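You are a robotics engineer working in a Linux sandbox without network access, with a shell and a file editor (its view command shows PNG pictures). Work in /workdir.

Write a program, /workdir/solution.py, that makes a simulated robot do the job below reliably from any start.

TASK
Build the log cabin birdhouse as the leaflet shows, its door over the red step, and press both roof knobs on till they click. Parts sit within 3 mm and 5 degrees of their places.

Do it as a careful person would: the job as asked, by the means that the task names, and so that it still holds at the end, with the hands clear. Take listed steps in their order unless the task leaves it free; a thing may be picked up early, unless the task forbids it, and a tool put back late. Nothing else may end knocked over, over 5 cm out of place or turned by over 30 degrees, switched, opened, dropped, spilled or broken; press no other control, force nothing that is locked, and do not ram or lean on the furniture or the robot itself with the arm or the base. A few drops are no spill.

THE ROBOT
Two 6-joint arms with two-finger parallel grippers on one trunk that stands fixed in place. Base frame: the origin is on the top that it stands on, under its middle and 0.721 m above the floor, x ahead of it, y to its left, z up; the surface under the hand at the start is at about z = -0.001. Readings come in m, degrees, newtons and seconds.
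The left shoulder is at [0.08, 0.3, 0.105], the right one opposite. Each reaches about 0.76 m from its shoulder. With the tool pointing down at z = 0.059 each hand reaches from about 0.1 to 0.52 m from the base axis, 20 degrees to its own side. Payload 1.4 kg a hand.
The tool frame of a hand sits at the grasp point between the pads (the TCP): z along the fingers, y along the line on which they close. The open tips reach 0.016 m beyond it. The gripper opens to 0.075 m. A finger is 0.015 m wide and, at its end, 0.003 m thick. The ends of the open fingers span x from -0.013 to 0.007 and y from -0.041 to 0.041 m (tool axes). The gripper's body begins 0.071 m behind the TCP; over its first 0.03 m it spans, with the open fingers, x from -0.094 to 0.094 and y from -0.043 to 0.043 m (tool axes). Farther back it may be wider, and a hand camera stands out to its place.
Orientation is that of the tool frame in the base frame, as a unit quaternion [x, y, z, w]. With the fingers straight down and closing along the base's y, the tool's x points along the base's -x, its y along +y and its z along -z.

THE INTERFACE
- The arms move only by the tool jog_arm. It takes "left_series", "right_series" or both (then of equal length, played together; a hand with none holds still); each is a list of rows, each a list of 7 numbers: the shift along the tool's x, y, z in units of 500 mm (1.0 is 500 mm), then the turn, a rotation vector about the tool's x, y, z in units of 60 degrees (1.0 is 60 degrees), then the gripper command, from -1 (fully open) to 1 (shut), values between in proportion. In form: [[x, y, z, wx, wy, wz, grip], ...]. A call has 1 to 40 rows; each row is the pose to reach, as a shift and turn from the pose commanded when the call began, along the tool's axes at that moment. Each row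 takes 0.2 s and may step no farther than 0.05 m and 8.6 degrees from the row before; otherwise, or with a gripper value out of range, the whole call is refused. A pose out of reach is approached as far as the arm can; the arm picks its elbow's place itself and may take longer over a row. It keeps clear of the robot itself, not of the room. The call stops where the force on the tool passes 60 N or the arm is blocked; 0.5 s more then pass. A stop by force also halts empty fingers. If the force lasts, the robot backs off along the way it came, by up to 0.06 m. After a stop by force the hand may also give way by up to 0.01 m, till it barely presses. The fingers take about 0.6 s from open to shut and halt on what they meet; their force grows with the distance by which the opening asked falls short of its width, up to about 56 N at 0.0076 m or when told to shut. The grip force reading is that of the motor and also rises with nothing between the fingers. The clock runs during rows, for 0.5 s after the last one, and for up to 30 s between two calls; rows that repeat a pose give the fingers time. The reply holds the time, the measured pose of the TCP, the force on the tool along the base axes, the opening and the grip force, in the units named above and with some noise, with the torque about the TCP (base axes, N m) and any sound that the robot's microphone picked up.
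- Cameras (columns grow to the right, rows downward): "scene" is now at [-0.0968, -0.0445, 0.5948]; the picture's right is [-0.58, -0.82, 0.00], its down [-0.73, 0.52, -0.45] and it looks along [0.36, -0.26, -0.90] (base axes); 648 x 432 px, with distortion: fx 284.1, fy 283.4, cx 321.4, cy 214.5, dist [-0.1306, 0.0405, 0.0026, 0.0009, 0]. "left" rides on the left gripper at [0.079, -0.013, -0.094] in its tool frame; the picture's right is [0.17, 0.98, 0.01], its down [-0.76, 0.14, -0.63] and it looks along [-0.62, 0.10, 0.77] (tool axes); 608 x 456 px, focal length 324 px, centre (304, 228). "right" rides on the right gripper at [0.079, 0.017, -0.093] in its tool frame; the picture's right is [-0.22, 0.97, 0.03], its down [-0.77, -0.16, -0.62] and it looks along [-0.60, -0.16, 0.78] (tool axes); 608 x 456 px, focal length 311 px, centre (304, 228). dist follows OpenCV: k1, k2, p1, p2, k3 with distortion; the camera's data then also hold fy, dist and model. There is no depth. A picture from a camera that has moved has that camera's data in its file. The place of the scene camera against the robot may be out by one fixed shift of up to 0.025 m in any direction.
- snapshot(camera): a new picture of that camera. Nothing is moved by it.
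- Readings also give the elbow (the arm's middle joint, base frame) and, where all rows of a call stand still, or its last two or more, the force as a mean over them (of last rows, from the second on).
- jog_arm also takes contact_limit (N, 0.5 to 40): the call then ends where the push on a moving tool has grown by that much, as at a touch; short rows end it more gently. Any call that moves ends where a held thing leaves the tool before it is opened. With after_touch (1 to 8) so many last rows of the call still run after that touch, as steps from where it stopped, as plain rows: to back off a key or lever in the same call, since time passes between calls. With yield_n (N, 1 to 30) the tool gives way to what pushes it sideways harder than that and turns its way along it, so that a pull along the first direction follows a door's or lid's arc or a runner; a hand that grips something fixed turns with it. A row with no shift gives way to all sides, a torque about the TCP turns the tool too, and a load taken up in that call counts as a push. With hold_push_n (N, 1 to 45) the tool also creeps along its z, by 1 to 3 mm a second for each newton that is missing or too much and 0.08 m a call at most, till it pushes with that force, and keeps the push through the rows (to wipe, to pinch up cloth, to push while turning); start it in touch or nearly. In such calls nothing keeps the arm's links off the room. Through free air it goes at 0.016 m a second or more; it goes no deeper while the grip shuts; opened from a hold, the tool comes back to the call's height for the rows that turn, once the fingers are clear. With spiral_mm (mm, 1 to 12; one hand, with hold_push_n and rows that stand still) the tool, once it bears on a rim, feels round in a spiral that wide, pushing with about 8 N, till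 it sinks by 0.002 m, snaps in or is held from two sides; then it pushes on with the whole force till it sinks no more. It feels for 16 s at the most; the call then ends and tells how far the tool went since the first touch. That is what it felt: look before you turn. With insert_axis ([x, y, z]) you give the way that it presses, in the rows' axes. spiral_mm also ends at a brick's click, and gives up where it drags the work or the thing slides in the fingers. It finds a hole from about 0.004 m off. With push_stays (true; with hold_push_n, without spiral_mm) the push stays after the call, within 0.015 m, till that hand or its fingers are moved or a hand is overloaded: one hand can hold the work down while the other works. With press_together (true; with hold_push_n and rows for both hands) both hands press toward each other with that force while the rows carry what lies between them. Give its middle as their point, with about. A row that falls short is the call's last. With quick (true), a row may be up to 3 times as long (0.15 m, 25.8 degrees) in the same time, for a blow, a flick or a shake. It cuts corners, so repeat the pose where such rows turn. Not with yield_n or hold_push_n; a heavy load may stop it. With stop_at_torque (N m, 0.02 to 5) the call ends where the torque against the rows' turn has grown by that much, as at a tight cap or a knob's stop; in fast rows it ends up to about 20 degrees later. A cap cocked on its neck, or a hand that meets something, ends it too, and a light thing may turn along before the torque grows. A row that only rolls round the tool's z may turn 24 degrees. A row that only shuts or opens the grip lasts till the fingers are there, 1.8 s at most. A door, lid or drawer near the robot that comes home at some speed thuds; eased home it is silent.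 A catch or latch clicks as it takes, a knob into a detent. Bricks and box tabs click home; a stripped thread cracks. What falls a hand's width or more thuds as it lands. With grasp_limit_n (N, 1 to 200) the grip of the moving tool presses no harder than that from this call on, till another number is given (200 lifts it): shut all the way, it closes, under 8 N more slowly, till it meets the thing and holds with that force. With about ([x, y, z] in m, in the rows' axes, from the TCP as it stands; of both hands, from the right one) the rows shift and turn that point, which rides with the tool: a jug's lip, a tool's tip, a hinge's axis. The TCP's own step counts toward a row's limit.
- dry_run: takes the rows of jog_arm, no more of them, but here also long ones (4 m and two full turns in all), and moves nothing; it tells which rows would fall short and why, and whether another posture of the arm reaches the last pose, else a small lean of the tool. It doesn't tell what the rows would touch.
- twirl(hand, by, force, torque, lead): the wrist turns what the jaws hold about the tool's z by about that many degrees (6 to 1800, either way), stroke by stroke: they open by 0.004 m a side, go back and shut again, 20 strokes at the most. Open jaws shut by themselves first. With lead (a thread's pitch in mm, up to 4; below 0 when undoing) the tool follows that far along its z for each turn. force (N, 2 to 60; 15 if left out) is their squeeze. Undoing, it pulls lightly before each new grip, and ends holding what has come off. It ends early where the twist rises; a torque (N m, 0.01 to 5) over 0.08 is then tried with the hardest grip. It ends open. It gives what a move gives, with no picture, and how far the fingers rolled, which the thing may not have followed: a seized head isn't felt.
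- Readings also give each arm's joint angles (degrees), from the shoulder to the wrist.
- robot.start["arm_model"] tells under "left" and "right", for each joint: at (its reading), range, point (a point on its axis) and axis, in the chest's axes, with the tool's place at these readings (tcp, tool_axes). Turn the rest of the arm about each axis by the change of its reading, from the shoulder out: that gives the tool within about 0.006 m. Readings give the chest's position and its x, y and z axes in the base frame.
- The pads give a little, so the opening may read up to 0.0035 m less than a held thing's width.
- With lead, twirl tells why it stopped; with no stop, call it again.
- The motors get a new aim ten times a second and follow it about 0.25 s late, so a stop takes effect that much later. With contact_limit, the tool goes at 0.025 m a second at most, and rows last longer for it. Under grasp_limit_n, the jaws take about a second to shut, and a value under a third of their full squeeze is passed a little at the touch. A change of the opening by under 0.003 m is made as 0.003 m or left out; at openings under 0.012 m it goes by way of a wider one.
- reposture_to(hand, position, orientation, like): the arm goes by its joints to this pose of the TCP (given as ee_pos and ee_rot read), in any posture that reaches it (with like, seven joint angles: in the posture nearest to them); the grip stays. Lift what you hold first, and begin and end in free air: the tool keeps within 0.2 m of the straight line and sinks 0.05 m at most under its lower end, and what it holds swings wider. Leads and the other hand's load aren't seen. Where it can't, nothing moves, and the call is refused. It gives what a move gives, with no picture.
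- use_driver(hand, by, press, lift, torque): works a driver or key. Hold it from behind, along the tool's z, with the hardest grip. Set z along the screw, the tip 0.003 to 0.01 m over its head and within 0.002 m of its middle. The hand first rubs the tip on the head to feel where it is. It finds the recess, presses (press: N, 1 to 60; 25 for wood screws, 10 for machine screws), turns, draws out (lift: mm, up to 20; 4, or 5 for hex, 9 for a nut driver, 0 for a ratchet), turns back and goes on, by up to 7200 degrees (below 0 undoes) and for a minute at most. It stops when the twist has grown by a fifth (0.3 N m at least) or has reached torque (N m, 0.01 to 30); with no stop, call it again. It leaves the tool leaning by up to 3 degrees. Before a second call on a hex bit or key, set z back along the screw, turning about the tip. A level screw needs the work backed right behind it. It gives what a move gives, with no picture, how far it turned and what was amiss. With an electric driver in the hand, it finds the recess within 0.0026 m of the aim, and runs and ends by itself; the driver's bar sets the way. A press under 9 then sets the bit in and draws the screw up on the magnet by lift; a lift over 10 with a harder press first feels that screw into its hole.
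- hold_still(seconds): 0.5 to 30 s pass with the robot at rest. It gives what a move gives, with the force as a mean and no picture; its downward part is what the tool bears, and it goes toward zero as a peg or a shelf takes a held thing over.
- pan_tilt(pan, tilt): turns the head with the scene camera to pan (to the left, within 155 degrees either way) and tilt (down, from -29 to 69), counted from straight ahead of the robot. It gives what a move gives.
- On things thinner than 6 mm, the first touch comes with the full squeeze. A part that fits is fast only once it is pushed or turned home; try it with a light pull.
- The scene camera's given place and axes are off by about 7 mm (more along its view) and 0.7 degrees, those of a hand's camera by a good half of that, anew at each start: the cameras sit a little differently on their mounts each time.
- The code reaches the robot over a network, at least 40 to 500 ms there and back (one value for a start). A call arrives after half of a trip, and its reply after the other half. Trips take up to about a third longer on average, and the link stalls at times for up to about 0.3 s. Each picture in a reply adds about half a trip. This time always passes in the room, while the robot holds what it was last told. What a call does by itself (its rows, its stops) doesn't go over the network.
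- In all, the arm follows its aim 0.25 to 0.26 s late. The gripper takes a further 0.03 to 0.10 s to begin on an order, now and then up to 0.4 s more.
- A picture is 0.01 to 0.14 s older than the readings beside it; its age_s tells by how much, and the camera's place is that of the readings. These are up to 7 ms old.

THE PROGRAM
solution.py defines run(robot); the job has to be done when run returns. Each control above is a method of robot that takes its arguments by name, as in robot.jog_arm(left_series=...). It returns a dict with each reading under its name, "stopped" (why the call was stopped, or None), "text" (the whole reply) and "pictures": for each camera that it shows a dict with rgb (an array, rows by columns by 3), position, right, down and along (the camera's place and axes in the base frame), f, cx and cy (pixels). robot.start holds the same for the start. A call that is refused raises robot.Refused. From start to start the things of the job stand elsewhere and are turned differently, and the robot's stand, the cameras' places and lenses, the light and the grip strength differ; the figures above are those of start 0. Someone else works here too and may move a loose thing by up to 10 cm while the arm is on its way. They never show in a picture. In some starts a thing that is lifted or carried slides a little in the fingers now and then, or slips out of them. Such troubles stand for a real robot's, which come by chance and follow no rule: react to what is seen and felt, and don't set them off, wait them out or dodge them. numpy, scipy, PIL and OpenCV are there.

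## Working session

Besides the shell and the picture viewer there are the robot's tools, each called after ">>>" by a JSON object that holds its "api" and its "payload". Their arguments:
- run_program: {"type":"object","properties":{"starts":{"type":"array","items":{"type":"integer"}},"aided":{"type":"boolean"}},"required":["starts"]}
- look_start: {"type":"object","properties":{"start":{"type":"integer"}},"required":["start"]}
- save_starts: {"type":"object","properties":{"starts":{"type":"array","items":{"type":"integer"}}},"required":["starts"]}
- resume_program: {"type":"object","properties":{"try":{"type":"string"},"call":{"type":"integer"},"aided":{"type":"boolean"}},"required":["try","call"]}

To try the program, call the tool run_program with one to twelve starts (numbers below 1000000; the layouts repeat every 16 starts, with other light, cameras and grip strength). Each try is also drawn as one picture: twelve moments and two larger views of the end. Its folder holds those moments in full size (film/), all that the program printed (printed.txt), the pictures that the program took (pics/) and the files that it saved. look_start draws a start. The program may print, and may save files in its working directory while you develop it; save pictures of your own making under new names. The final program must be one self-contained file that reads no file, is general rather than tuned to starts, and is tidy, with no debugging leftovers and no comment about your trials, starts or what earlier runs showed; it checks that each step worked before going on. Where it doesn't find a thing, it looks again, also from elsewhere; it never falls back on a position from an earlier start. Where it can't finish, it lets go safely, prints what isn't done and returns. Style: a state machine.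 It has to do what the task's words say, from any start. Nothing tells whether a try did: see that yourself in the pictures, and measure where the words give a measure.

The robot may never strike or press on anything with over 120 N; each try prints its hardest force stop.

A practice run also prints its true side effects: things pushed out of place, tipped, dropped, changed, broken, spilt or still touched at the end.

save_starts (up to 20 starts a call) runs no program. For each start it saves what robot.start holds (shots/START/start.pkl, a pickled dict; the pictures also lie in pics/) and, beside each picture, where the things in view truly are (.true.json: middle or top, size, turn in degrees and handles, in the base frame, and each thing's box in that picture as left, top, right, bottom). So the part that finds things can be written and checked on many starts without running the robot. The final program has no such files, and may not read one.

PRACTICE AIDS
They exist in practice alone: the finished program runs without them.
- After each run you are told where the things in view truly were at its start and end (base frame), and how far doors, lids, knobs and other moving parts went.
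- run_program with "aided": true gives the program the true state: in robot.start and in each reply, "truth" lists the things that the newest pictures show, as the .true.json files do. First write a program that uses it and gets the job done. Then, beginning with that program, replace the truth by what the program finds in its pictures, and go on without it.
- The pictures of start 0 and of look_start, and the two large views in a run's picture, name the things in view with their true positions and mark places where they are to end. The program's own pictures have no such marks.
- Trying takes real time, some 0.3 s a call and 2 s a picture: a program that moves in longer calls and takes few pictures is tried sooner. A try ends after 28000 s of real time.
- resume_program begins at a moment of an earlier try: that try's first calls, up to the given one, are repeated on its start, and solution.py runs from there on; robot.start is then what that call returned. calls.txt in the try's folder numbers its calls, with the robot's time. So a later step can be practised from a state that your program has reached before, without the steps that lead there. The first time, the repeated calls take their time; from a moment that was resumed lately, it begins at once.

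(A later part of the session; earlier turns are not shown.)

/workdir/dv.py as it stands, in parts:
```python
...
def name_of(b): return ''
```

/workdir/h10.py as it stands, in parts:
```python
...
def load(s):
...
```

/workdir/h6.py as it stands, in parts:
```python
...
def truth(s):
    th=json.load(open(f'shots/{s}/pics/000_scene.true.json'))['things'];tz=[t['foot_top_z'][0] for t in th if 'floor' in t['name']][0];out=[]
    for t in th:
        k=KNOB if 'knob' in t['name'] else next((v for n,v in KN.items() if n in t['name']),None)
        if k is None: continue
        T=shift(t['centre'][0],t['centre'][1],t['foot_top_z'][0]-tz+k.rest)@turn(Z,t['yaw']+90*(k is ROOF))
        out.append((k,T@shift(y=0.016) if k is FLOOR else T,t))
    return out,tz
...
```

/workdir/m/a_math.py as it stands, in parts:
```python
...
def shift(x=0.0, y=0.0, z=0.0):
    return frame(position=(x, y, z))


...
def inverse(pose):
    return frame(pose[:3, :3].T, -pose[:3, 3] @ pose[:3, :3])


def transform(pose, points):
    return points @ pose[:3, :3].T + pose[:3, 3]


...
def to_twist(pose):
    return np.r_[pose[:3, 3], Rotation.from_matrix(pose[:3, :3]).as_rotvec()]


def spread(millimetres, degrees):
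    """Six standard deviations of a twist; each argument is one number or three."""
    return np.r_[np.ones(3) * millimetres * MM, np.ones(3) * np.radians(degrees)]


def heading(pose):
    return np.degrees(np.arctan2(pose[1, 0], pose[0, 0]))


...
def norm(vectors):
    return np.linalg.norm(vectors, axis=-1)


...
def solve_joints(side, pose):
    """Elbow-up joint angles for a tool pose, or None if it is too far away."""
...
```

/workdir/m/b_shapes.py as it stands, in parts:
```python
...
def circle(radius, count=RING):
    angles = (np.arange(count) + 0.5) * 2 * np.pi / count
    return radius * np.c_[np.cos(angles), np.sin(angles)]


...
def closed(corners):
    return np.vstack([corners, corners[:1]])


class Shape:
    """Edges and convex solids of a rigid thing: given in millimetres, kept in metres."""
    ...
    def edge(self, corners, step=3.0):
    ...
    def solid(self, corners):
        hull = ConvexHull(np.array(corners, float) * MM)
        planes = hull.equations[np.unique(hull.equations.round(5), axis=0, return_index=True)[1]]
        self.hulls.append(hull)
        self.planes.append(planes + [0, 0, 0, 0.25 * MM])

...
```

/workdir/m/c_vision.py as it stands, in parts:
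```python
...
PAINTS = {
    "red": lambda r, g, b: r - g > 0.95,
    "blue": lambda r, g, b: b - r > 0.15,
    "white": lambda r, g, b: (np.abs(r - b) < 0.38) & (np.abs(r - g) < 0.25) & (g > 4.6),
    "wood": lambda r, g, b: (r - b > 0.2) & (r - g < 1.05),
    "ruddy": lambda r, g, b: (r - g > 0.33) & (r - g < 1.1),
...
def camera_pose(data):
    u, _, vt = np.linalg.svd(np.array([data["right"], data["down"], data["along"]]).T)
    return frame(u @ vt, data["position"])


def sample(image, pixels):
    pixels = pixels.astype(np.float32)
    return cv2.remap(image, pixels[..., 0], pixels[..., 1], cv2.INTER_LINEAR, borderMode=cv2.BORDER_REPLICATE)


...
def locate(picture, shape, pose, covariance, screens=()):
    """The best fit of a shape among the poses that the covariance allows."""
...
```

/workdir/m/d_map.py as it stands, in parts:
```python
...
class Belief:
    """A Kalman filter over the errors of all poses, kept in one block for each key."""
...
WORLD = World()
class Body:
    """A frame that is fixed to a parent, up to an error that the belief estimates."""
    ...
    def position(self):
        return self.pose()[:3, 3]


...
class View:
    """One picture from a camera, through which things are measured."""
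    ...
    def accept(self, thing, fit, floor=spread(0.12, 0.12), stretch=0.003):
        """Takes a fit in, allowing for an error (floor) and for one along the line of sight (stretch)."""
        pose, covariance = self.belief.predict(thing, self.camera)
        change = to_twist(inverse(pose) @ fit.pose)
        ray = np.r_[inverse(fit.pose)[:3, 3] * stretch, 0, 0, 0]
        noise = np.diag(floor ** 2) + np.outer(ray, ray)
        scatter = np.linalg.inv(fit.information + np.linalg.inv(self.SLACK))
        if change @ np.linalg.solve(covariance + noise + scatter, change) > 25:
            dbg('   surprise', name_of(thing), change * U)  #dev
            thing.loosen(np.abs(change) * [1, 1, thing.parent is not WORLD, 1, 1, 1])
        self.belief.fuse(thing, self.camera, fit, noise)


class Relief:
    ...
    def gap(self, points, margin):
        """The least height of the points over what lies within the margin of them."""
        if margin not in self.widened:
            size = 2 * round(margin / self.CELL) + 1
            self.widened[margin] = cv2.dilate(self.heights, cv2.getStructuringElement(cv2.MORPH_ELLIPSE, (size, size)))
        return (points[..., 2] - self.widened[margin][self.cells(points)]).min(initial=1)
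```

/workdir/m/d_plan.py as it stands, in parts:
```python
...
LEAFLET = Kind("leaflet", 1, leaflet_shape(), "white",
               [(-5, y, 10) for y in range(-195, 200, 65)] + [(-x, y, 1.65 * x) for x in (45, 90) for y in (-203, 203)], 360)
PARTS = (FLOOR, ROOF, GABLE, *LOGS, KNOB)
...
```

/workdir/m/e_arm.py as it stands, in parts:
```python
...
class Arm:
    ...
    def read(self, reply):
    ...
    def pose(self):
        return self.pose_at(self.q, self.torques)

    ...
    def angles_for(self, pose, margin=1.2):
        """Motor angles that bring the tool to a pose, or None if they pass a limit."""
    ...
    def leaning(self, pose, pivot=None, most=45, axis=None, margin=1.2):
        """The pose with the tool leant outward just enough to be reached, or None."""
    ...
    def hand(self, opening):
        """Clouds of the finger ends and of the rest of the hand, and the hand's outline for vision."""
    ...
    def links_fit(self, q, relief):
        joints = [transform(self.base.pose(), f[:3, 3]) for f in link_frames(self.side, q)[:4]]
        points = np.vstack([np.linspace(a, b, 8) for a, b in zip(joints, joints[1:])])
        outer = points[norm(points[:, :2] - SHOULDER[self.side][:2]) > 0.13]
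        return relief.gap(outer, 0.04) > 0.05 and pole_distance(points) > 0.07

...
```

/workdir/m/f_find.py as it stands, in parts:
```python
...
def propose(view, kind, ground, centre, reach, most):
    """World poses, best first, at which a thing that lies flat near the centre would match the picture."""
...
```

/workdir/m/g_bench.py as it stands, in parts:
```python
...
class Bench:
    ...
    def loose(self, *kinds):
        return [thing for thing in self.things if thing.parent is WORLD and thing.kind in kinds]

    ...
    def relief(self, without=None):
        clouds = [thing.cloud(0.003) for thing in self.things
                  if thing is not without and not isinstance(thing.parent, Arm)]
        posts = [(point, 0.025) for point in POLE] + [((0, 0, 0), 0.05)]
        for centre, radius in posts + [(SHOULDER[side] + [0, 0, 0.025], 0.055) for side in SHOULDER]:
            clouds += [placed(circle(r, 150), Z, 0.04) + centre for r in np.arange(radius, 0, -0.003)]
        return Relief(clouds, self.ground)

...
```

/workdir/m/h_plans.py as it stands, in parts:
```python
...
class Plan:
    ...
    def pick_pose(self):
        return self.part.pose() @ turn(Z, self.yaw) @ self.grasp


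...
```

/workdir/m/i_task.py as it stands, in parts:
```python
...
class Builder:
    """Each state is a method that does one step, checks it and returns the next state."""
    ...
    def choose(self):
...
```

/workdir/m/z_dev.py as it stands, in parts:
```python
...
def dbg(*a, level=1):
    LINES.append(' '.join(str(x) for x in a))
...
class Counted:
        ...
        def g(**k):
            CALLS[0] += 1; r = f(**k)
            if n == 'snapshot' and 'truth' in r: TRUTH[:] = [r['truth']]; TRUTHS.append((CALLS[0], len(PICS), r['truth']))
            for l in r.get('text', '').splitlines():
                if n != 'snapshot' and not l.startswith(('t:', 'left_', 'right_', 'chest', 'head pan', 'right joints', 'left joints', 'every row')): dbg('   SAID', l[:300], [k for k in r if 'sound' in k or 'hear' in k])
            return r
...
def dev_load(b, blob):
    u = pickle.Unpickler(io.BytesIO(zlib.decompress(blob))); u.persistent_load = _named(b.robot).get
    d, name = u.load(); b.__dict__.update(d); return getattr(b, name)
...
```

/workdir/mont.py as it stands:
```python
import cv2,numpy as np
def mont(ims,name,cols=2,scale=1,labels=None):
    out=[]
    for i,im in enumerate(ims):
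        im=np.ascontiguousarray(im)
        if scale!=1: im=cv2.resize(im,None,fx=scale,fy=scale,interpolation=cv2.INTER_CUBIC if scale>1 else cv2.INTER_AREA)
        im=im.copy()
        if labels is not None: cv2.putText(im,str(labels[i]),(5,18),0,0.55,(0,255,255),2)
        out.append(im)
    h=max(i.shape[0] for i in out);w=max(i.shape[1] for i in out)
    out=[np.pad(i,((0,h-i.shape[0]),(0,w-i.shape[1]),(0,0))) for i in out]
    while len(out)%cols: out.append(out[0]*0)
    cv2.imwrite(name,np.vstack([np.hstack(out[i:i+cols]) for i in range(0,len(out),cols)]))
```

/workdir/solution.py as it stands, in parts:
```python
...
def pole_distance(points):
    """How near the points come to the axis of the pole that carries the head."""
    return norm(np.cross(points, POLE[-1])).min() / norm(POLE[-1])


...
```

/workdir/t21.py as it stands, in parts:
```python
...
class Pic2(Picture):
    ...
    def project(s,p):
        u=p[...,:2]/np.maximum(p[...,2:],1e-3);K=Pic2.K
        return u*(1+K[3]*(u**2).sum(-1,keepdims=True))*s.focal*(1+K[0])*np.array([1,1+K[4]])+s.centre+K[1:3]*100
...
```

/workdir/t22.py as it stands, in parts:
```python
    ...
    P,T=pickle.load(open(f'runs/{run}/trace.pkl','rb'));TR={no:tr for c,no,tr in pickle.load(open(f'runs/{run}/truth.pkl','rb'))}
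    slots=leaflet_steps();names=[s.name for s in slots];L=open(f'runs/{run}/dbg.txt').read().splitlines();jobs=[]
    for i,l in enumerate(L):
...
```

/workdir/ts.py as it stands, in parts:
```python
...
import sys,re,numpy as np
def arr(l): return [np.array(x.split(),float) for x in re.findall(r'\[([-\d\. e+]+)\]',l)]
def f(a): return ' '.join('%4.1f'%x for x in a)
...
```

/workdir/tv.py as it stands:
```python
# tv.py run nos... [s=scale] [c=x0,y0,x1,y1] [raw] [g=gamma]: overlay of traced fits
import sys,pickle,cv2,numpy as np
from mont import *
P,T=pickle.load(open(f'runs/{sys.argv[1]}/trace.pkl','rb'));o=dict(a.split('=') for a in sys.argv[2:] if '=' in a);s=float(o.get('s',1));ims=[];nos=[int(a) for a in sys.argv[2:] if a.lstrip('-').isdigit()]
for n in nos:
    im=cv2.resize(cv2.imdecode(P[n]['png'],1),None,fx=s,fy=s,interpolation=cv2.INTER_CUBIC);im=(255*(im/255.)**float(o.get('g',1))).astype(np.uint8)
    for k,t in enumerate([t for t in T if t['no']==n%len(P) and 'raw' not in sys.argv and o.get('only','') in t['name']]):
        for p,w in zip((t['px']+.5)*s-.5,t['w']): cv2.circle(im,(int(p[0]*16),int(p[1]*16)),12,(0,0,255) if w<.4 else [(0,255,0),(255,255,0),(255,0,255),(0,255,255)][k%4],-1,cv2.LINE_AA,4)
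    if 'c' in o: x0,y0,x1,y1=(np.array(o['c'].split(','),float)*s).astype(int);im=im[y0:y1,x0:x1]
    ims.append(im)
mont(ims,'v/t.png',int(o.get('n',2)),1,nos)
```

```bash
cd /workdir && cat t8.py; cat ed.py; cat h17.py | head -20
```

```text
# offline plan feasibility over all layouts
__name__='x';exec(open('h6.py').read())
KB={0:[(266,93),(22,83)],1:[(306,-95),(379,-109)],2:[(296,156),(248,122)],3:[(295,116),(276,-92)],4:[(95,-155),(395,-81)],5:[(102,125),(295,176)],6:[(224,195),(20,129)],8:[(179,145),(-76,-72)],9:[(145,-9),(252,96)],11:[(271,151),(136,105)],13:[(197,-28),(386,71)],14:[(221,171),(-26,121)]}
LF={0:(-126,-256,-3),1:(-155,-255,-23),4:(-90,-264,-30),8:(-115,-337,7),14:(-38,-310,16),5:(-50,-281,12)}
for s in map(int,sys.argv[1:]):
    class R: start=pickle.load(open(f'shots/{s}/start.pkl','rb'))
    B=Builder(R);b=B.bench;b.ground=0;tr,_=truth(s);t0=time.time()
    b.things+=[Thing(b.belief,k,T,spread(1,1)) for k,T,_ in tr if k is not KNOB]+[Thing(b.belief,KNOB,shift(x*MM,y*MM,.003),spread(1,1)) for x,y in KB.get(s%16,[])]
    if s%16 in LF: x,y,h=LF[s%16];b.things.append(Thing(b.belief,LEAFLET,shift(x*MM,y*MM)@turn(Z,h),spread(1,1)))
    row=[]
    for sl in B.slots:
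        parts=b.loose(sl.kind)
        for _ in range(3):
            p=best_plan(b,parts,B.target(),B.spots) if parts else None
            if p is None: break
            B.spots.append(p.part.pose()@shift(z=-sl.kind.rest))
            if p.spot is None: break
            row.append(p.arm.side[0].upper()+'%.1f>'%p.cost);p.part.attach(WORLD,p.spot,spread(1,1))
        row.append(sl.kind.name[0]+('NONE' if p is None else '%.1f'%p.cost+('p%.0f'%(180-lean(p.grasp)))*(sl.kind not in LOGS)))
        sl.part=p.part if p else (parts[0] if parts else Thing(b.belief,sl.kind,np.eye(4),spread(1,1)));sl.part.attach(b.house,sl.nominal,SEATED)
    print(s,'%.0fs'%(time.time()-t0),*row,flush=True)
def sub(f,*pairs):
    s=open(f).read()
    for a,b in zip(pairs[::2],pairs[1::2]):
        assert s.count(a)==1,(f,a,s.count(a)); s=s.replace(a,b)
    open(f,'w').write(s)
def between(f,a,b,new):
    s=open(f).read();i=s.index(a);j=s.index(b,i) if b else len(s);open(f,'w').write(s[:i]+new+s[j:])
# offline replay of the survey
__name__='x';exec(open('h10.py').read())
LN=[]
def dbg(*a,**k):LN.append(' '.join(map(str,a)))
def name_of(b):return b.kind.name[:5]+'@%d,%d'%tuple(b.position()[:2]*1000) if hasattr(b,'kind') else ''
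def trace_fit(v,t,sh,p,c,f,sc):dbg('   fit',name_of(t),'%d/%d'%(f.score*100,f.match*100))
for s in map(int,sys.argv[1:]):
    b,L,view,r=load(s);tr,tz=truth(s);t0=time.time();LN.clear()
    for arm in b.arms:
        View(r['pictures'][arm.side],arm.camera,[]).measure(Body(b.belief,arm,np.eye(4),spread(.2,.1)),hand_shape(arm.opening,FINGER),[],spread(.4,.8),.012)
    g=lambda c,t:[e for e in L if e['cam']==c and e['tag']==t][0]
    for e in [g('scene','l'),g('scene','r')]+[g('right',(a,.25)) for a in(4,32,-24,60,-52,-80,-108)]+[g('left',(a,.25)) for a in(50,25,75)]:
        dbg('==',e['cam'],e['tag']);v=view(e);b.register(v);b.discover(v)
        if e['tag']=='r': sc=[x.kind.name[:2] for x in b.things]
    bad=[]
    for x in b.things:
        if x.kind in(KNOB,LEAFLET): continue
        d=min([norm(T[:2,3]-x.position()[:2]) for k,T,_ in tr if k is x.kind])
        if d>.012: bad.append(name_of(x)+'!%d'%(d*1000))
    print(s,'%.0fs'%(time.time()-t0),'scene:',*sc,'| missing',[(k.name,k.count-len(b.loose(k))) for k in b.missing(PARTS+(LEAFLET,))],'bad',bad,'forgot',sum('forget' in l for l in LN),'hints',len(b.hints),'door',[np.array(x.door_marks) for x in b.loose(GABLE)],flush=True)
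```

```bash
cd /workdir && cat > hck.py <<'E'
# load a checkpoint offline: B=ck(run,call)
__name__='x';exec(open('dv.py').read());exec(open('m/z_dev.py').read())
class Stub:
    Refused=KeyError
    def dry_run(s,**k): return {'text':''}
def ck(run,call):
    C=pickle.load(open(f'runs/{run}/ck.pkl','rb'));c=max(k for k in C if k<=call);B=Builder.__new__(Builder);B.robot=Stub();st=dev_load(B,C[c]);print('at',c,st.__name__);return B
E
cat > t23.py <<'E'
exec(open('hck.py').read())
B=ck('015_start40',571);B.choose();p=B.plan;a=p.arm;a.opening=.031;rel=B.bench.relief();g=p.pick_pose();print('q',a.angles_for(g),[name_of(t) for t in B.bench.loose(LEAFLET)],heading(B.bench.loose(LEAFLET)[0].pose()))
def rep(T):
    if T is None: return None
    t,b,_=a.hand(a.opening);t,b=transform(T,t),transform(T,b);q=a.angles_for(T)
    return np.array([rel.gap(t,.002),rel.gap(b,.006),rel.gap(b,.018),pole_distance(t),pole_distance(b)])*1000,a.links_fit(q,rel)
for h in (0,.03,.045,.06,.09,.12,.16,.2): print(h,rep(a.leaning(shift(z=h)@g)),rep(a.leaning(shift(z=h)@g@shift(.02))))
E
python t23.py
```

```text
at 571 chooseTraceback (most recent call last):
  File "/workdir/t23.py", line 2, in <module>
    B=ck('015_start40',571);B.choose();p=B.plan;a=p.arm;a.opening=.031;rel=B.bench.relief();g=p.pick_pose();print('q',a.angles_for(g),[name_of(t) for t in B.bench.loose(LEAFLET)],heading(B.bench.loose(LEAFLET)[0].pose()))
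                                                                                                                                                                                           ~~~~~~~~~~~~~~~~~~~~~~^^^
IndexError: list index out of range
```

```bash
cd /workdir && sed -i 's/,heading(B.bench.loose(LEAFLET)\[0\].pose())//' t23.py && python t23.py; grep -h -i "leaflet" runs/015_start*/dbg.txt | cut -c1-120 | sort | uniq -c | sort -rn | head -20; python tv.py 015_start40 2 3 s=1
```

```text
at 571 choose
q [146.1  16.6 120.2  55.  113.3 -57.4] []
0 (array([ 5.1, 24.9, 18. , 90.6, 55.2]), np.True_) (array([14.5, 34.3, 17.4, 71.6, 48.8]), np.True_)
0.03 (array([35.1, 54.9, 48. , 84.2, 55.8]), np.True_) (array([44.5, 64.3, 47.4, 65.6, 45.9]), np.True_)
0.045 (array([50.1, 69.9, 63. , 81.2, 56.6]), np.True_) (array([59.5, 79.3, 62.4, 62.8, 45. ]), np.True_)
0.06 (array([65.1, 84.9, 78. , 78.2, 57.1]), np.True_) (array([74.5, 94.3, 77.4, 60.1, 44.4]), np.True_)
0.09 (array([ 95.1, 114.9, 108. ,  72.6,  54.6]), np.True_) (array([104.5, 124.3, 107.4,  55.3,  44.4]), np.True_)
0.12 (array([125.1, 144.9, 138. ,  67.6,  53.2]), np.True_) (array([134.5, 154.3, 137.4,  51.3,  46. ]), np.True_)
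0.16 (array([163.7, 183.3, 176.6,  61.5,  62.5]), np.True_) (array([172.8, 192. , 175.7,  47.3,  52.8]), np.True_)
0.2 (array([200.8, 219.3, 215.9,  56.8,  66.8]), np.True_) (array([210.2, 227.9, 212.4,  45.7,  55.5]), np.True_)
      4      sightings leaflet []
      1    FOUND leaflet@-43,-314 0.61 z 0.6
      1      sightings leaflet [(61, -44, -315), (50, -44, -313)]
      1      sightings leaflet [(48, -73, -249)]
      1      sightings leaflet [(39, -64, -305), (33, -59, -295)]
      1      sightings leaflet [(37, -39, -279)]
      1      sightings leaflet [(36, -173, -385)]
      1      sightings leaflet [(32, -113, -359), (36, -112, -366), (33, -112, -376)]
      1      sightings leaflet [(31, -173, -271)]
```

View /workdir/v/t.png

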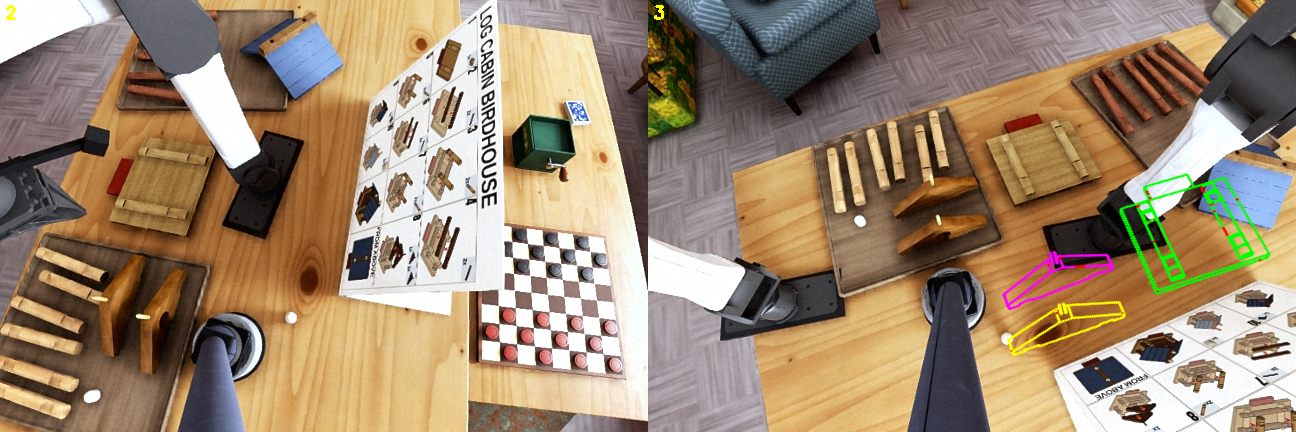

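```bash
cd /workdir && cat h10.py; ls runs/ ; ls -la runs/010_start16
```

```text
# offline: calibrate on truth, then list sightings with true/false labels
__name__='x';exec(open('h6.py').read())
def load(s):
    r=pickle.load(open(f'shots/{s}/start.pkl','rb'));L=pickle.load(open(f'runs/010_start{s}/log.pkl','rb'))
    class R:
        start=r
        def snapshot(camera): return {'pictures':{camera:R.data}}
        def pan_tilt(**k): pass
    b=Bench(R)
    def view(e):
        R.data=dict(e['data'],rgb=cv2.imdecode(e['data']['png'],1)[:,:,::-1].copy())
        for a,q,o in zip(b.arms,e['q'],e['opening']): a.update(q);a.opening=o
        return b.overview(0,0) if e['cam']=='scene' else b.look(b.right if e['cam']=='right' else b.left)
    return b,L,view,r
def cover_hand(v):
    if v.hand:
        for h in v.hand.hulls: v.picture.cover(transform(inverse(v.camera.local()),h.points))
if sys.argv[0]=='h10.py':
  out=[]
  for s in map(int,sys.argv[1:]):
    b,L,view,r=load(s);tr,tz=truth(s);t0=time.time()
    L=[e for e in L if e['cam']=='scene' or e['tag'][1]==.25]
    b.things+=[Body(b.belief,WORLD,T,spread(.7,[.2,.2,.5] if k is not ROOF else 1.5),k) for k,T,_ in tr]
    todo=list(L);done=0
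    for ps in range(4):
      for e in sorted(list(todo),key=lambda e:abs(e['tag'][0]-25) if e['cam']!='scene' else -1):
        v=view(e);cover_hand(v);sh=[x for x in b.things if Outline(v.picture,x.kind.shape,inverse(v.camera.pose())@x.pose()).share>.3 and x.kind is not KNOB]
        if sh:
            v.GOOD_SCORE=.66-.04*ps;f=v.measure(sh[0],joined(sh),[],spread(1,.4))
            if f:
                todo.remove(e) if 0 else todo.__setitem__(slice(None),[t for t in todo if t is not e]);v.GOOD_SCORE=.66
                for x in sh: v.measure(x,floor=spread(.4,.3))
    print(s,'unreg',[(e['cam'][0],e['tag'][0]) for e in todo],b.belief[b.right.model][:6],flush=True)
    L=[e for e in L if not any(e is t for t in todo) and e['cam']!='scene']
    for e in L:
        v=view(e);cover_hand(v);back=inverse(v.camera.pose());blind=v.picture.blind
        for k in (FLOOR,ROOF,LEAFLET,GABLE,SHORT_LOG,LONG_LOG,KNOB):
            if e['cam']=='scene' and k in(SHORT_LOG,LONG_LOG) or e['cam']!='scene' and k is LEAFLET: continue
            v.picture.blind=blind
            if k in(SHORT_LOG,LONG_LOG,KNOB):
                for x in b.things:
                    if x.kind in(FLOOR,ROOF,GABLE):
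                        for h in x.kind.shape.hulls: v.picture.cover(transform(back@x.pose(),h.points))
            t=time.time();ps=propose(v,k,.004,v.camera.position(),.9 if e['cam']=='scene' else .42,8 if 'log' in k.name else 3);t=time.time()-t
            for i,P in enumerate(ps):
                g=Sighting(v,k,P,cov([5,5,3],[1,1,3]),[])
                ok=[j for j,(kk,T,_) in enumerate(tr) if kk is k and norm(T[:3,3]-g.pose[:3,3])<.009 and (k is KNOB or abs((heading(T)-heading(g.pose)+k.period/2)%k.period-k.period/2)<5)]
                out.append(dict(s=s,cam=e['cam'],tag=e['tag'],kind=k.name,ok=ok[0] if ok else -1,merit=g.merit,parts=g.parts,pose=g.pose,rel=g.fit.pose,blind=np.packbits(v.picture.blind),t=t,i=i,n=g.fit.count))
    print(s,'%.0fs'%(time.time()-t0),flush=True)
  pickle.dump(out,open('v/sight%s.pkl'%sys.argv[1],'wb'))
002_start1
003_start0
004_start0
006_start0
006_start2
007_start2
007_start5
008_start0
009_start0
010_start16
010_start17
010_start18
010_start19
010_start20
010_start21
010_start22
010_start24
010_start25
010_start27
010_start29
010_start30
011_start0
012_start0
012_start16
013_start0
014_start0
015_start33
015_start35
015_start37
015_start40
015_start44
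015_start45
total 11612
drwxr-xr-x  2 agent agent    4096 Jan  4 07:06 .
drwxr-xr-x 34 agent agent    4096 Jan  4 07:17 ..
-rw-r--r--  1 agent agent     920 Jan  1  1970 calls.txt
-rw-r--r--  1 agent agent 1974957 Jan  1  1970 film.png
-rw-r--r--  1 agent agent 9836490 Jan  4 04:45 log.pkl
-rw-r--r--  1 agent agent       0 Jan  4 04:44 printed.txt
-rw-r--r--  1 agent agent   58333 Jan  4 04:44 solution.py
```

```bash
cd /workdir && cat > t24.py <<'E'
__name__='x';exec(open('h10.py').read())
D=[]
for s in (16,17,18,19,20,21,22,24,25,27,29,30):
    L=pickle.load(open(f'runs/010_start{s}/log.pkl','rb'));D.append((s,[e['data'] for e in L if e['cam']=='scene' and e['tag']=='r'][0]))
for s in (33,35,37,40,44,45): D.append((s,pickle.load(open(f'runs/015_start{s}/trace.pkl','rb'))[0][2]))
pickle.dump(D,open('v/leaf.pkl','wb'))
E
python t24.py; cat > t25.py <<'E'
from dv import *
ims=[];D=pickle.load(open('v/leaf.pkl','rb'))
for s,d in D:
    d=dict(d,rgb=cv2.imdecode(d['png'],1)[:,:,::-1].copy());B=Belief();v=View(d,Body(B,WORLD,shift(z=.005)@camera_pose(d),spread(1,1)),[]);back=inverse(v.camera.pose())
    fits=[locate(v.picture,LEAFLET.shape,back@p,np.diag(spread([5,4,3],[1,1,2.5])**2)) for p in propose(v,LEAFLET,.004,v.camera.position(),.9,3)]
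    fits.sort(key=lambda f:-f.score);print(s,[np.r_[f.score*100,f.match*100,f.merit*100,(v.camera.pose()@f.pose)[:3,3]*1000,heading(v.camera.pose()@f.pose)].astype(int).tolist() for f in fits[:2]])
    im=np.ascontiguousarray(v.picture.rgb[:,:,::-1])
    for f in fits[:1]:
        for p in v.picture.project(transform(f.pose,LEAFLET.shape.points)): cv2.circle(im,tuple(p.astype(int)),3,(0,0,255),-1)
    ims.append(cv2.resize(im[:,300:],None,fx=.42,fy=.42,interpolation=cv2.INTER_AREA))
mont(ims,'v/t.png',6,1,[s for s,_ in D])
E
python t25.py
```

```text
16 [[73, 35, 24, -120, -253, 6, -3], [67, 34, 30, -121, -278, 0, -3]]
17 [[79, 48, 39, -164, -253, 9, -23], [75, 52, 50, -165, -256, 5, -24]]
18 [[83, 74, 60, -57, -323, 9, -19], [80, 66, 57, -58, -331, 5, -19]]
19 [[79, 55, 53, -38, -312, 3, -5], [69, 31, 18, -235, -294, 3, 175]]
20 [[76, 48, 33, -90, -279, 5, -30], [70, 33, 28, -98, -293, 1, -30]]
21 [[76, 52, 48, -53, -291, 0, 11], [76, 43, 32, -54, -291, 12, 12]]
22 [[76, 46, 36, -96, -298, 8, 2], [75, 53, 50, -96, -298, 7, 3]]
24 [[71, 38, 33, -120, -362, 10, 7], [71, 32, 27, -120, -366, 9, 6]]
25 [[80, 51, 36, -95, -367, 7, -9], [73, 49, 47, -104, -372, 7, -9]]
27 [[78, 48, 40, -73, -216, 7, 0], [72, 38, 31, -73, -230, 2, 0]]
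29 [[81, 66, 61, -63, -303, 7, -16], [74, 50, 40, -63, -308, 3, -16]]
30 [[72, 43, 40, -28, -318, 0, 16], [66, 45, 42, -36, -312, 6, 19]]
33 [[76, 29, 20, -162, -249, 5, -24], [69, 30, 26, -173, -272, 5, -25]]
35 [[75, 51, 47, -44, -321, 3, -5], [74, 51, 49, -44, -313, 7, -5]]
37 [[68, 47, 37, -39, -279, 10, 13], [67, 31, 27, -34, -292, 3, 12]]
40 [[71, 43, 32, -113, -359, 5, 7], [69, 44, 34, -113, -366, 1, 7]]
44 [[67, 42, 34, -171, -382, 5, 2], [64, 28, 23, -172, -409, 2, 2]]
45 [[80, 52, 38, -64, -305, 7, -16], [80, 50, 33, -59, -295, 0, -16]]
```

View /workdir/v/t.png

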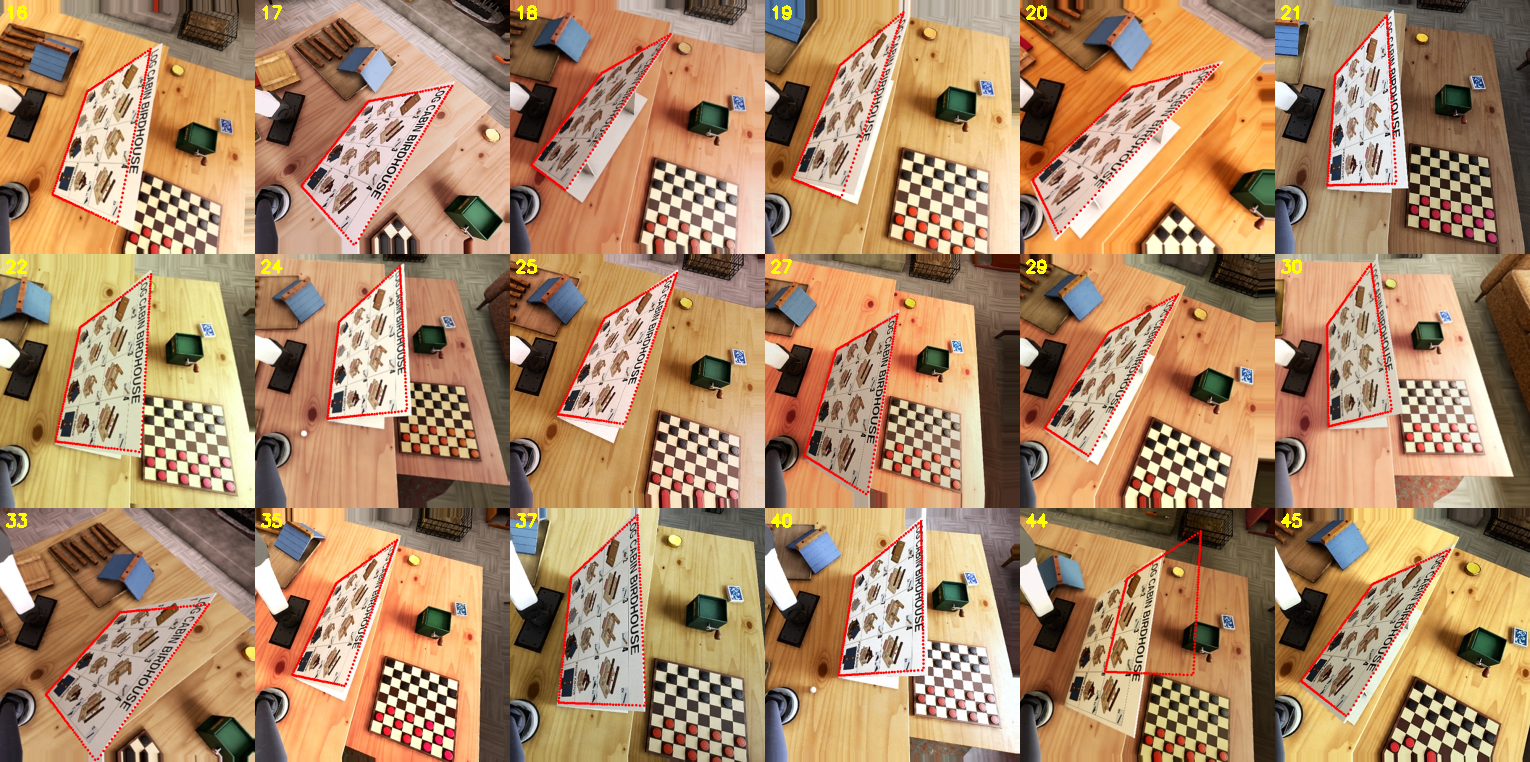

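```bash
cd /workdir && cat > t26.py <<'E'
from dv import *
D=pickle.load(open('v/leaf.pkl','rb'));V=[]
PAINTS['white']=lambda r,g,b:(np.abs(r-b)<0.55)&(np.abs(r-g)<0.27)&(g>4.5)
for s,d in D:
    d=dict(d,rgb=cv2.imdecode(d['png'],1)[:,:,::-1].copy());B=Belief();v=View(d,Body(B,WORLD,shift(z=.005)@camera_pose(d),spread(1,1)),[]);back=inverse(v.camera.pose())
    fits=[locate(v.picture,LEAFLET.shape,back@p,np.diag(spread([5,4,3],[1,1,2.5])**2)) for p in propose(v,LEAFLET,.004,v.camera.position(),.9,3)]
    f=max(fits,key=lambda f:f.score);V.append((v,f.pose))
    c=np.log(sample(v.picture.smooth,v.picture.project(transform(f.pose,LEAFLET.painted))[None])[0]+10)
    if s in(44,18,27,30):print(s,(v.camera.pose()@f.pose)[:3,3],np.median(c[:,0]-c[:,2]),np.median(c[:,0]-c[:,1]),np.median(c[:,1]))
def mk(w,a,L):
    shape=Shape();x,z=-L*np.sin(np.radians(a)),2+L*np.cos(np.radians(a))
    corners=np.array([(0,w,2),(0,-w,2),(x,-w,z),(x,w,z)]);shape.solid(np.vstack([corners,corners-[3,0,1]]));shape.edge(closed(corners),8);return shape
for w,a,L in itertools.product([210],[28,31,34],[297,307,317]):
    sh=mk(w,a,L);F=[locate(v.picture,sh,p,np.diag(spread([6,6,8],[.7,.7,2])**2)) for v,p in V]
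    print(w,a,L,np.mean([f.score for f in F]).round(3),np.mean([f.merit for f in F]).round(3),np.min([f.merit for f in F]).round(2),np.mean([(v.camera.pose()@f.pose)[2,3] for f,(v,_) in zip(F,V)]).round(4))
E
python t26.py
```

```text
18 [-0.06 -0.32  0.01] 0.28770113 0.19179678 4.935334
27 [-0.07 -0.22  0.01] 0.3182664 0.17324829 5.0245256
30 [-0.03 -0.32  0.01] 0.17908621 0.07574177 5.2346067
44 [-0.07 -0.25 -0.  ] 0.40060997 0.13922691 5.1446514
210 28 297 0.77 0.416 0.12 0.005
210 28 307 0.803 0.494 0.13 0.0081
210 28 317 0.795 0.433 0.13 -0.0007
210 31 297 0.797 0.467 0.13 0.0113
210 31 307 0.807 0.493 0.15 0.0063
210 31 317 0.797 0.418 0.15 -0.002
210 34 297 0.753 0.329 0.11 0.0052
210 34 307 0.726 0.347 0.11 0.0078
210 34 317 0.693 0.282 0.11 0.0076
```

```bash
cd /workdir && cat > tg.py <<'E'
# tg.py runs: slides (first in-hand fit), surprises, forgets, setbacks
import sys,re,numpy as np
def arr(l): return [np.array(x.split(),float) for x in re.findall(r'\[([-\d\. e+]+)\]',l)]
for run in sys.argv[1:]:
    L=open(f'runs/{run}/dbg.txt').read().splitlines()[:2500];out=[]
    for i,l in enumerate(L):
        s=l.strip()
        if s.startswith('== '): st=s.split('t=')[0][3:]
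        if s.startswith('== carry') and L[i+1].strip().startswith('fit'):
            a=arr(L[i+1])[0]
            if np.abs(a).max()>2.5: out.append(f"{i+1} SLIDE {st} {a.round(0).astype(int)}")
        if s.startswith(('forget','!!','SAID','SHORT')): out.append(f'{i+1} {st}: {s[:110]}')
        if s.startswith('surprise') and np.abs(arr(s)[0]).max()>3: out.append(f'{i+1} {st}: {s[:110]}')
    print(run,len(out));print(*['  '+re.sub(' +',' ',o) for o in out[:9]],sep='\n')
E
python tg.py 015_start35 015_start37 015_start44 015_start33 | cut -c1-150; grep -n -B12 -A6 "SHORT" runs/015_start35/dbg.txt | cut -c1-130 | grep -v "fit "
```

```text
015_start35 5
  478 grasp long log 6 : SHORT [ 0.4 -2.4 5.3 -3. 0.5 0.6]
  479 grasp long log 6 : !! SETBACK the arm fell short
  731 approach door gable : forget knob@294,110
  898 press knob 2 : SAID heard: snap ['heard']
  955 press : SAID heard: snap ['heard']
015_start37 2
  930 press knob 2 : SAID heard: snap ['heard']
  975 press : SAID heard: snap ['heard']
015_start44 5
  116 approach long log 1 : forget long log@410,-374
  572 approach short log 5 : SAID right hand would fall short: row 14 (row 14: the arm can't take that pose from this posture; short by 0.0
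  582 carry short log 5 : SAID right hand would fall short: row 11, 12, 13, 14, 15 (row 11: joint 6 at its end (1 is at the shoulder); s
  850 press knob 2 : SAID heard: snap ['heard']
  906 press : SAID heard: snap ['heard']
015_start33 12
  344 SLIDE carry long log 4 [-3 -1 -6 0 -2 1]
  352 seat long log 4 : surprise long log@129,-525 [ 1.6 0.3 -2.6 -0.9 -4.6 -0.8]
  787 seat short log 6 : !! SETBACK the short log doesn't go in
  847 seat short log 6 : !! SETBACK the short log doesn't go in
  921 seat short log 6 : !! SETBACK the short log doesn't go in
  988 seat short log 6 : !! SETBACK the short log doesn't go in
  1063 seat short log 6 : !! SETBACK the short log doesn't go in
  1119 seat short log 6 : !! SETBACK the short log doesn't go in
  1140 SLIDE carry short log 6 [-3 0 0 1 0 0]
470-   PLACED [-0.3  0.7  1.  -0.3  0.5  0.1] vs nominal [ 0.3  0.5  0.5 -0.   0.5 -0.6]
472-   TRUTH {'short log 3': [1.5, 1.2, 0.5], 'short log 4': [0.7, -1.7, 0.5], 'long log 5': [1.5, -0.0, 0.5]}
473-== choose long log 6 t=463 call 318
474-   plan right long log@344,-761 4.88 0 [14.7 -3.1 12.5] 16 [ 366.6 -516.3   15.5]
475-== approach long log 6 t=463 call 318
477-== grasp long log 6 t=470 call 322
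478:   SHORT [ 0.4 -2.4  5.3 -3.   0.5  0.6]
479-!! SETBACK the arm fell short
480-== recover long log 6 t=474 call 325
481-== choose long log 6 t=476 call 327
482-   plan right long log@344,-761 5.45 0 [37.3 -3.1 12.3] 14 [ 366.6 -516.3   15.5]
483-== approach long log 6 t=476 call 327
```

```bash
cd /workdir && cat > t27.py <<'E'
exec(open('hck.py').read())
import re
P,T=pickle.load(open('runs/015_start45/trace.pkl','rb'));TR={no:tr for c,no,tr in pickle.load(open('runs/015_start45/truth.pkl','rb'))}
B=ck('015_start45',619);a=B.bench.right
for n in (92,97,98,99,100,101,130,131):
    d=P[n];q=solve_joints('right',camera_pose(d)@inverse(a.mount));print(n,d['f'],d['age_s'],q,to_twist(inverse(camera_pose(d))@d['cam'])*U,[t['box'] if 'box' in t else [v for k,v in t.items() if 'box' in k] for t in TR[n] if 'short' in t['name'] and t['centre'][1]>0])
print(a.belief[a.model])
print([(name_of(t)) for t in B.bench.loose(*PARTS)],[(t['name'],t['centre']) for t in TR[130] if 'log' not in t['name']])
E
python t27.py; grep -A1 "^== approach" runs/015_start{33,35,37,40,44}/dbg.txt | grep fit | python -c "
import sys,re,numpy as np
A=np.array([re.findall(r'\[([-\d\. e+]+)\]',l)[0].split() for l in sys.stdin],float);print(len(A),np.sort(np.linalg.norm(A[:,:3],axis=1))[-12:].round(1))"
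```

```text
at 619 choose
92 374.7 0.111 [  46.8   51.8   46.7   67.9  106.1 -115.6] [14.  -6.7  0.2  0.9  2.6  4.3] [[], []]
97 374.7 0.096 [31.9 47.7 34.  82.4 87.6 -2.4] [ -0.8  -9.7 -16.    4.   -4.5  -0.1] [[]]
98 374.7 0.093 [ 40.7  52.1  44.7  49.8 101.5  50.2] [-13.2 -10.5  -3.1   0.1  -5.2  -2.8] [[]]
99 381.0 0.102 None [-5.6  0.9 -3.2 -0.6 -0.1  0.2] [[]]
100 381.0 0.125 [ 72.9  25.3  57.7 104.3  92.3 121.8] [-9.4 -1.8 -8.4  0.  -0.7  1. ] [[]]
101 381.0 0.124 None [-8.  -1.  -9.7 -0.4 -0.9  0.8] [[]]
130 381.0 0.093 None [-11.7  -1.4  -9.   -0.2  -1.1   1.4] [[]]
131 374.7 0.1 [ 43.2  57.3  31.7  74.  104.4  51.7] [-13.3  -9.9   0.9  -0.1  -5.4  -2.7] [[]]
[-0.7  0.2  0.2  3.9  2.   2.7  0.   0.1  0.3 -0.   0.  -0.   0.  -0.  -0. ]
['floor@383,-316', 'roof@25,-628', 'gable@273,-77', 'knob@184,-41', 'gable@348,-75', 'knob@378,64', 'short log@469,28'] [('birdhouse floor', [0.398, -0.323, 0.009]), ('door gable', [0.361, -0.069, 0.05]), ('plain gable', [0.286, -0.072, 0.05]), ('birdhouse roof', [0.054, -0.628, 0.039])]
87 [1.8 1.8 1.8 1.9 2.  2.1 2.3 2.3 2.6 2.7 2.9 4.8]
```

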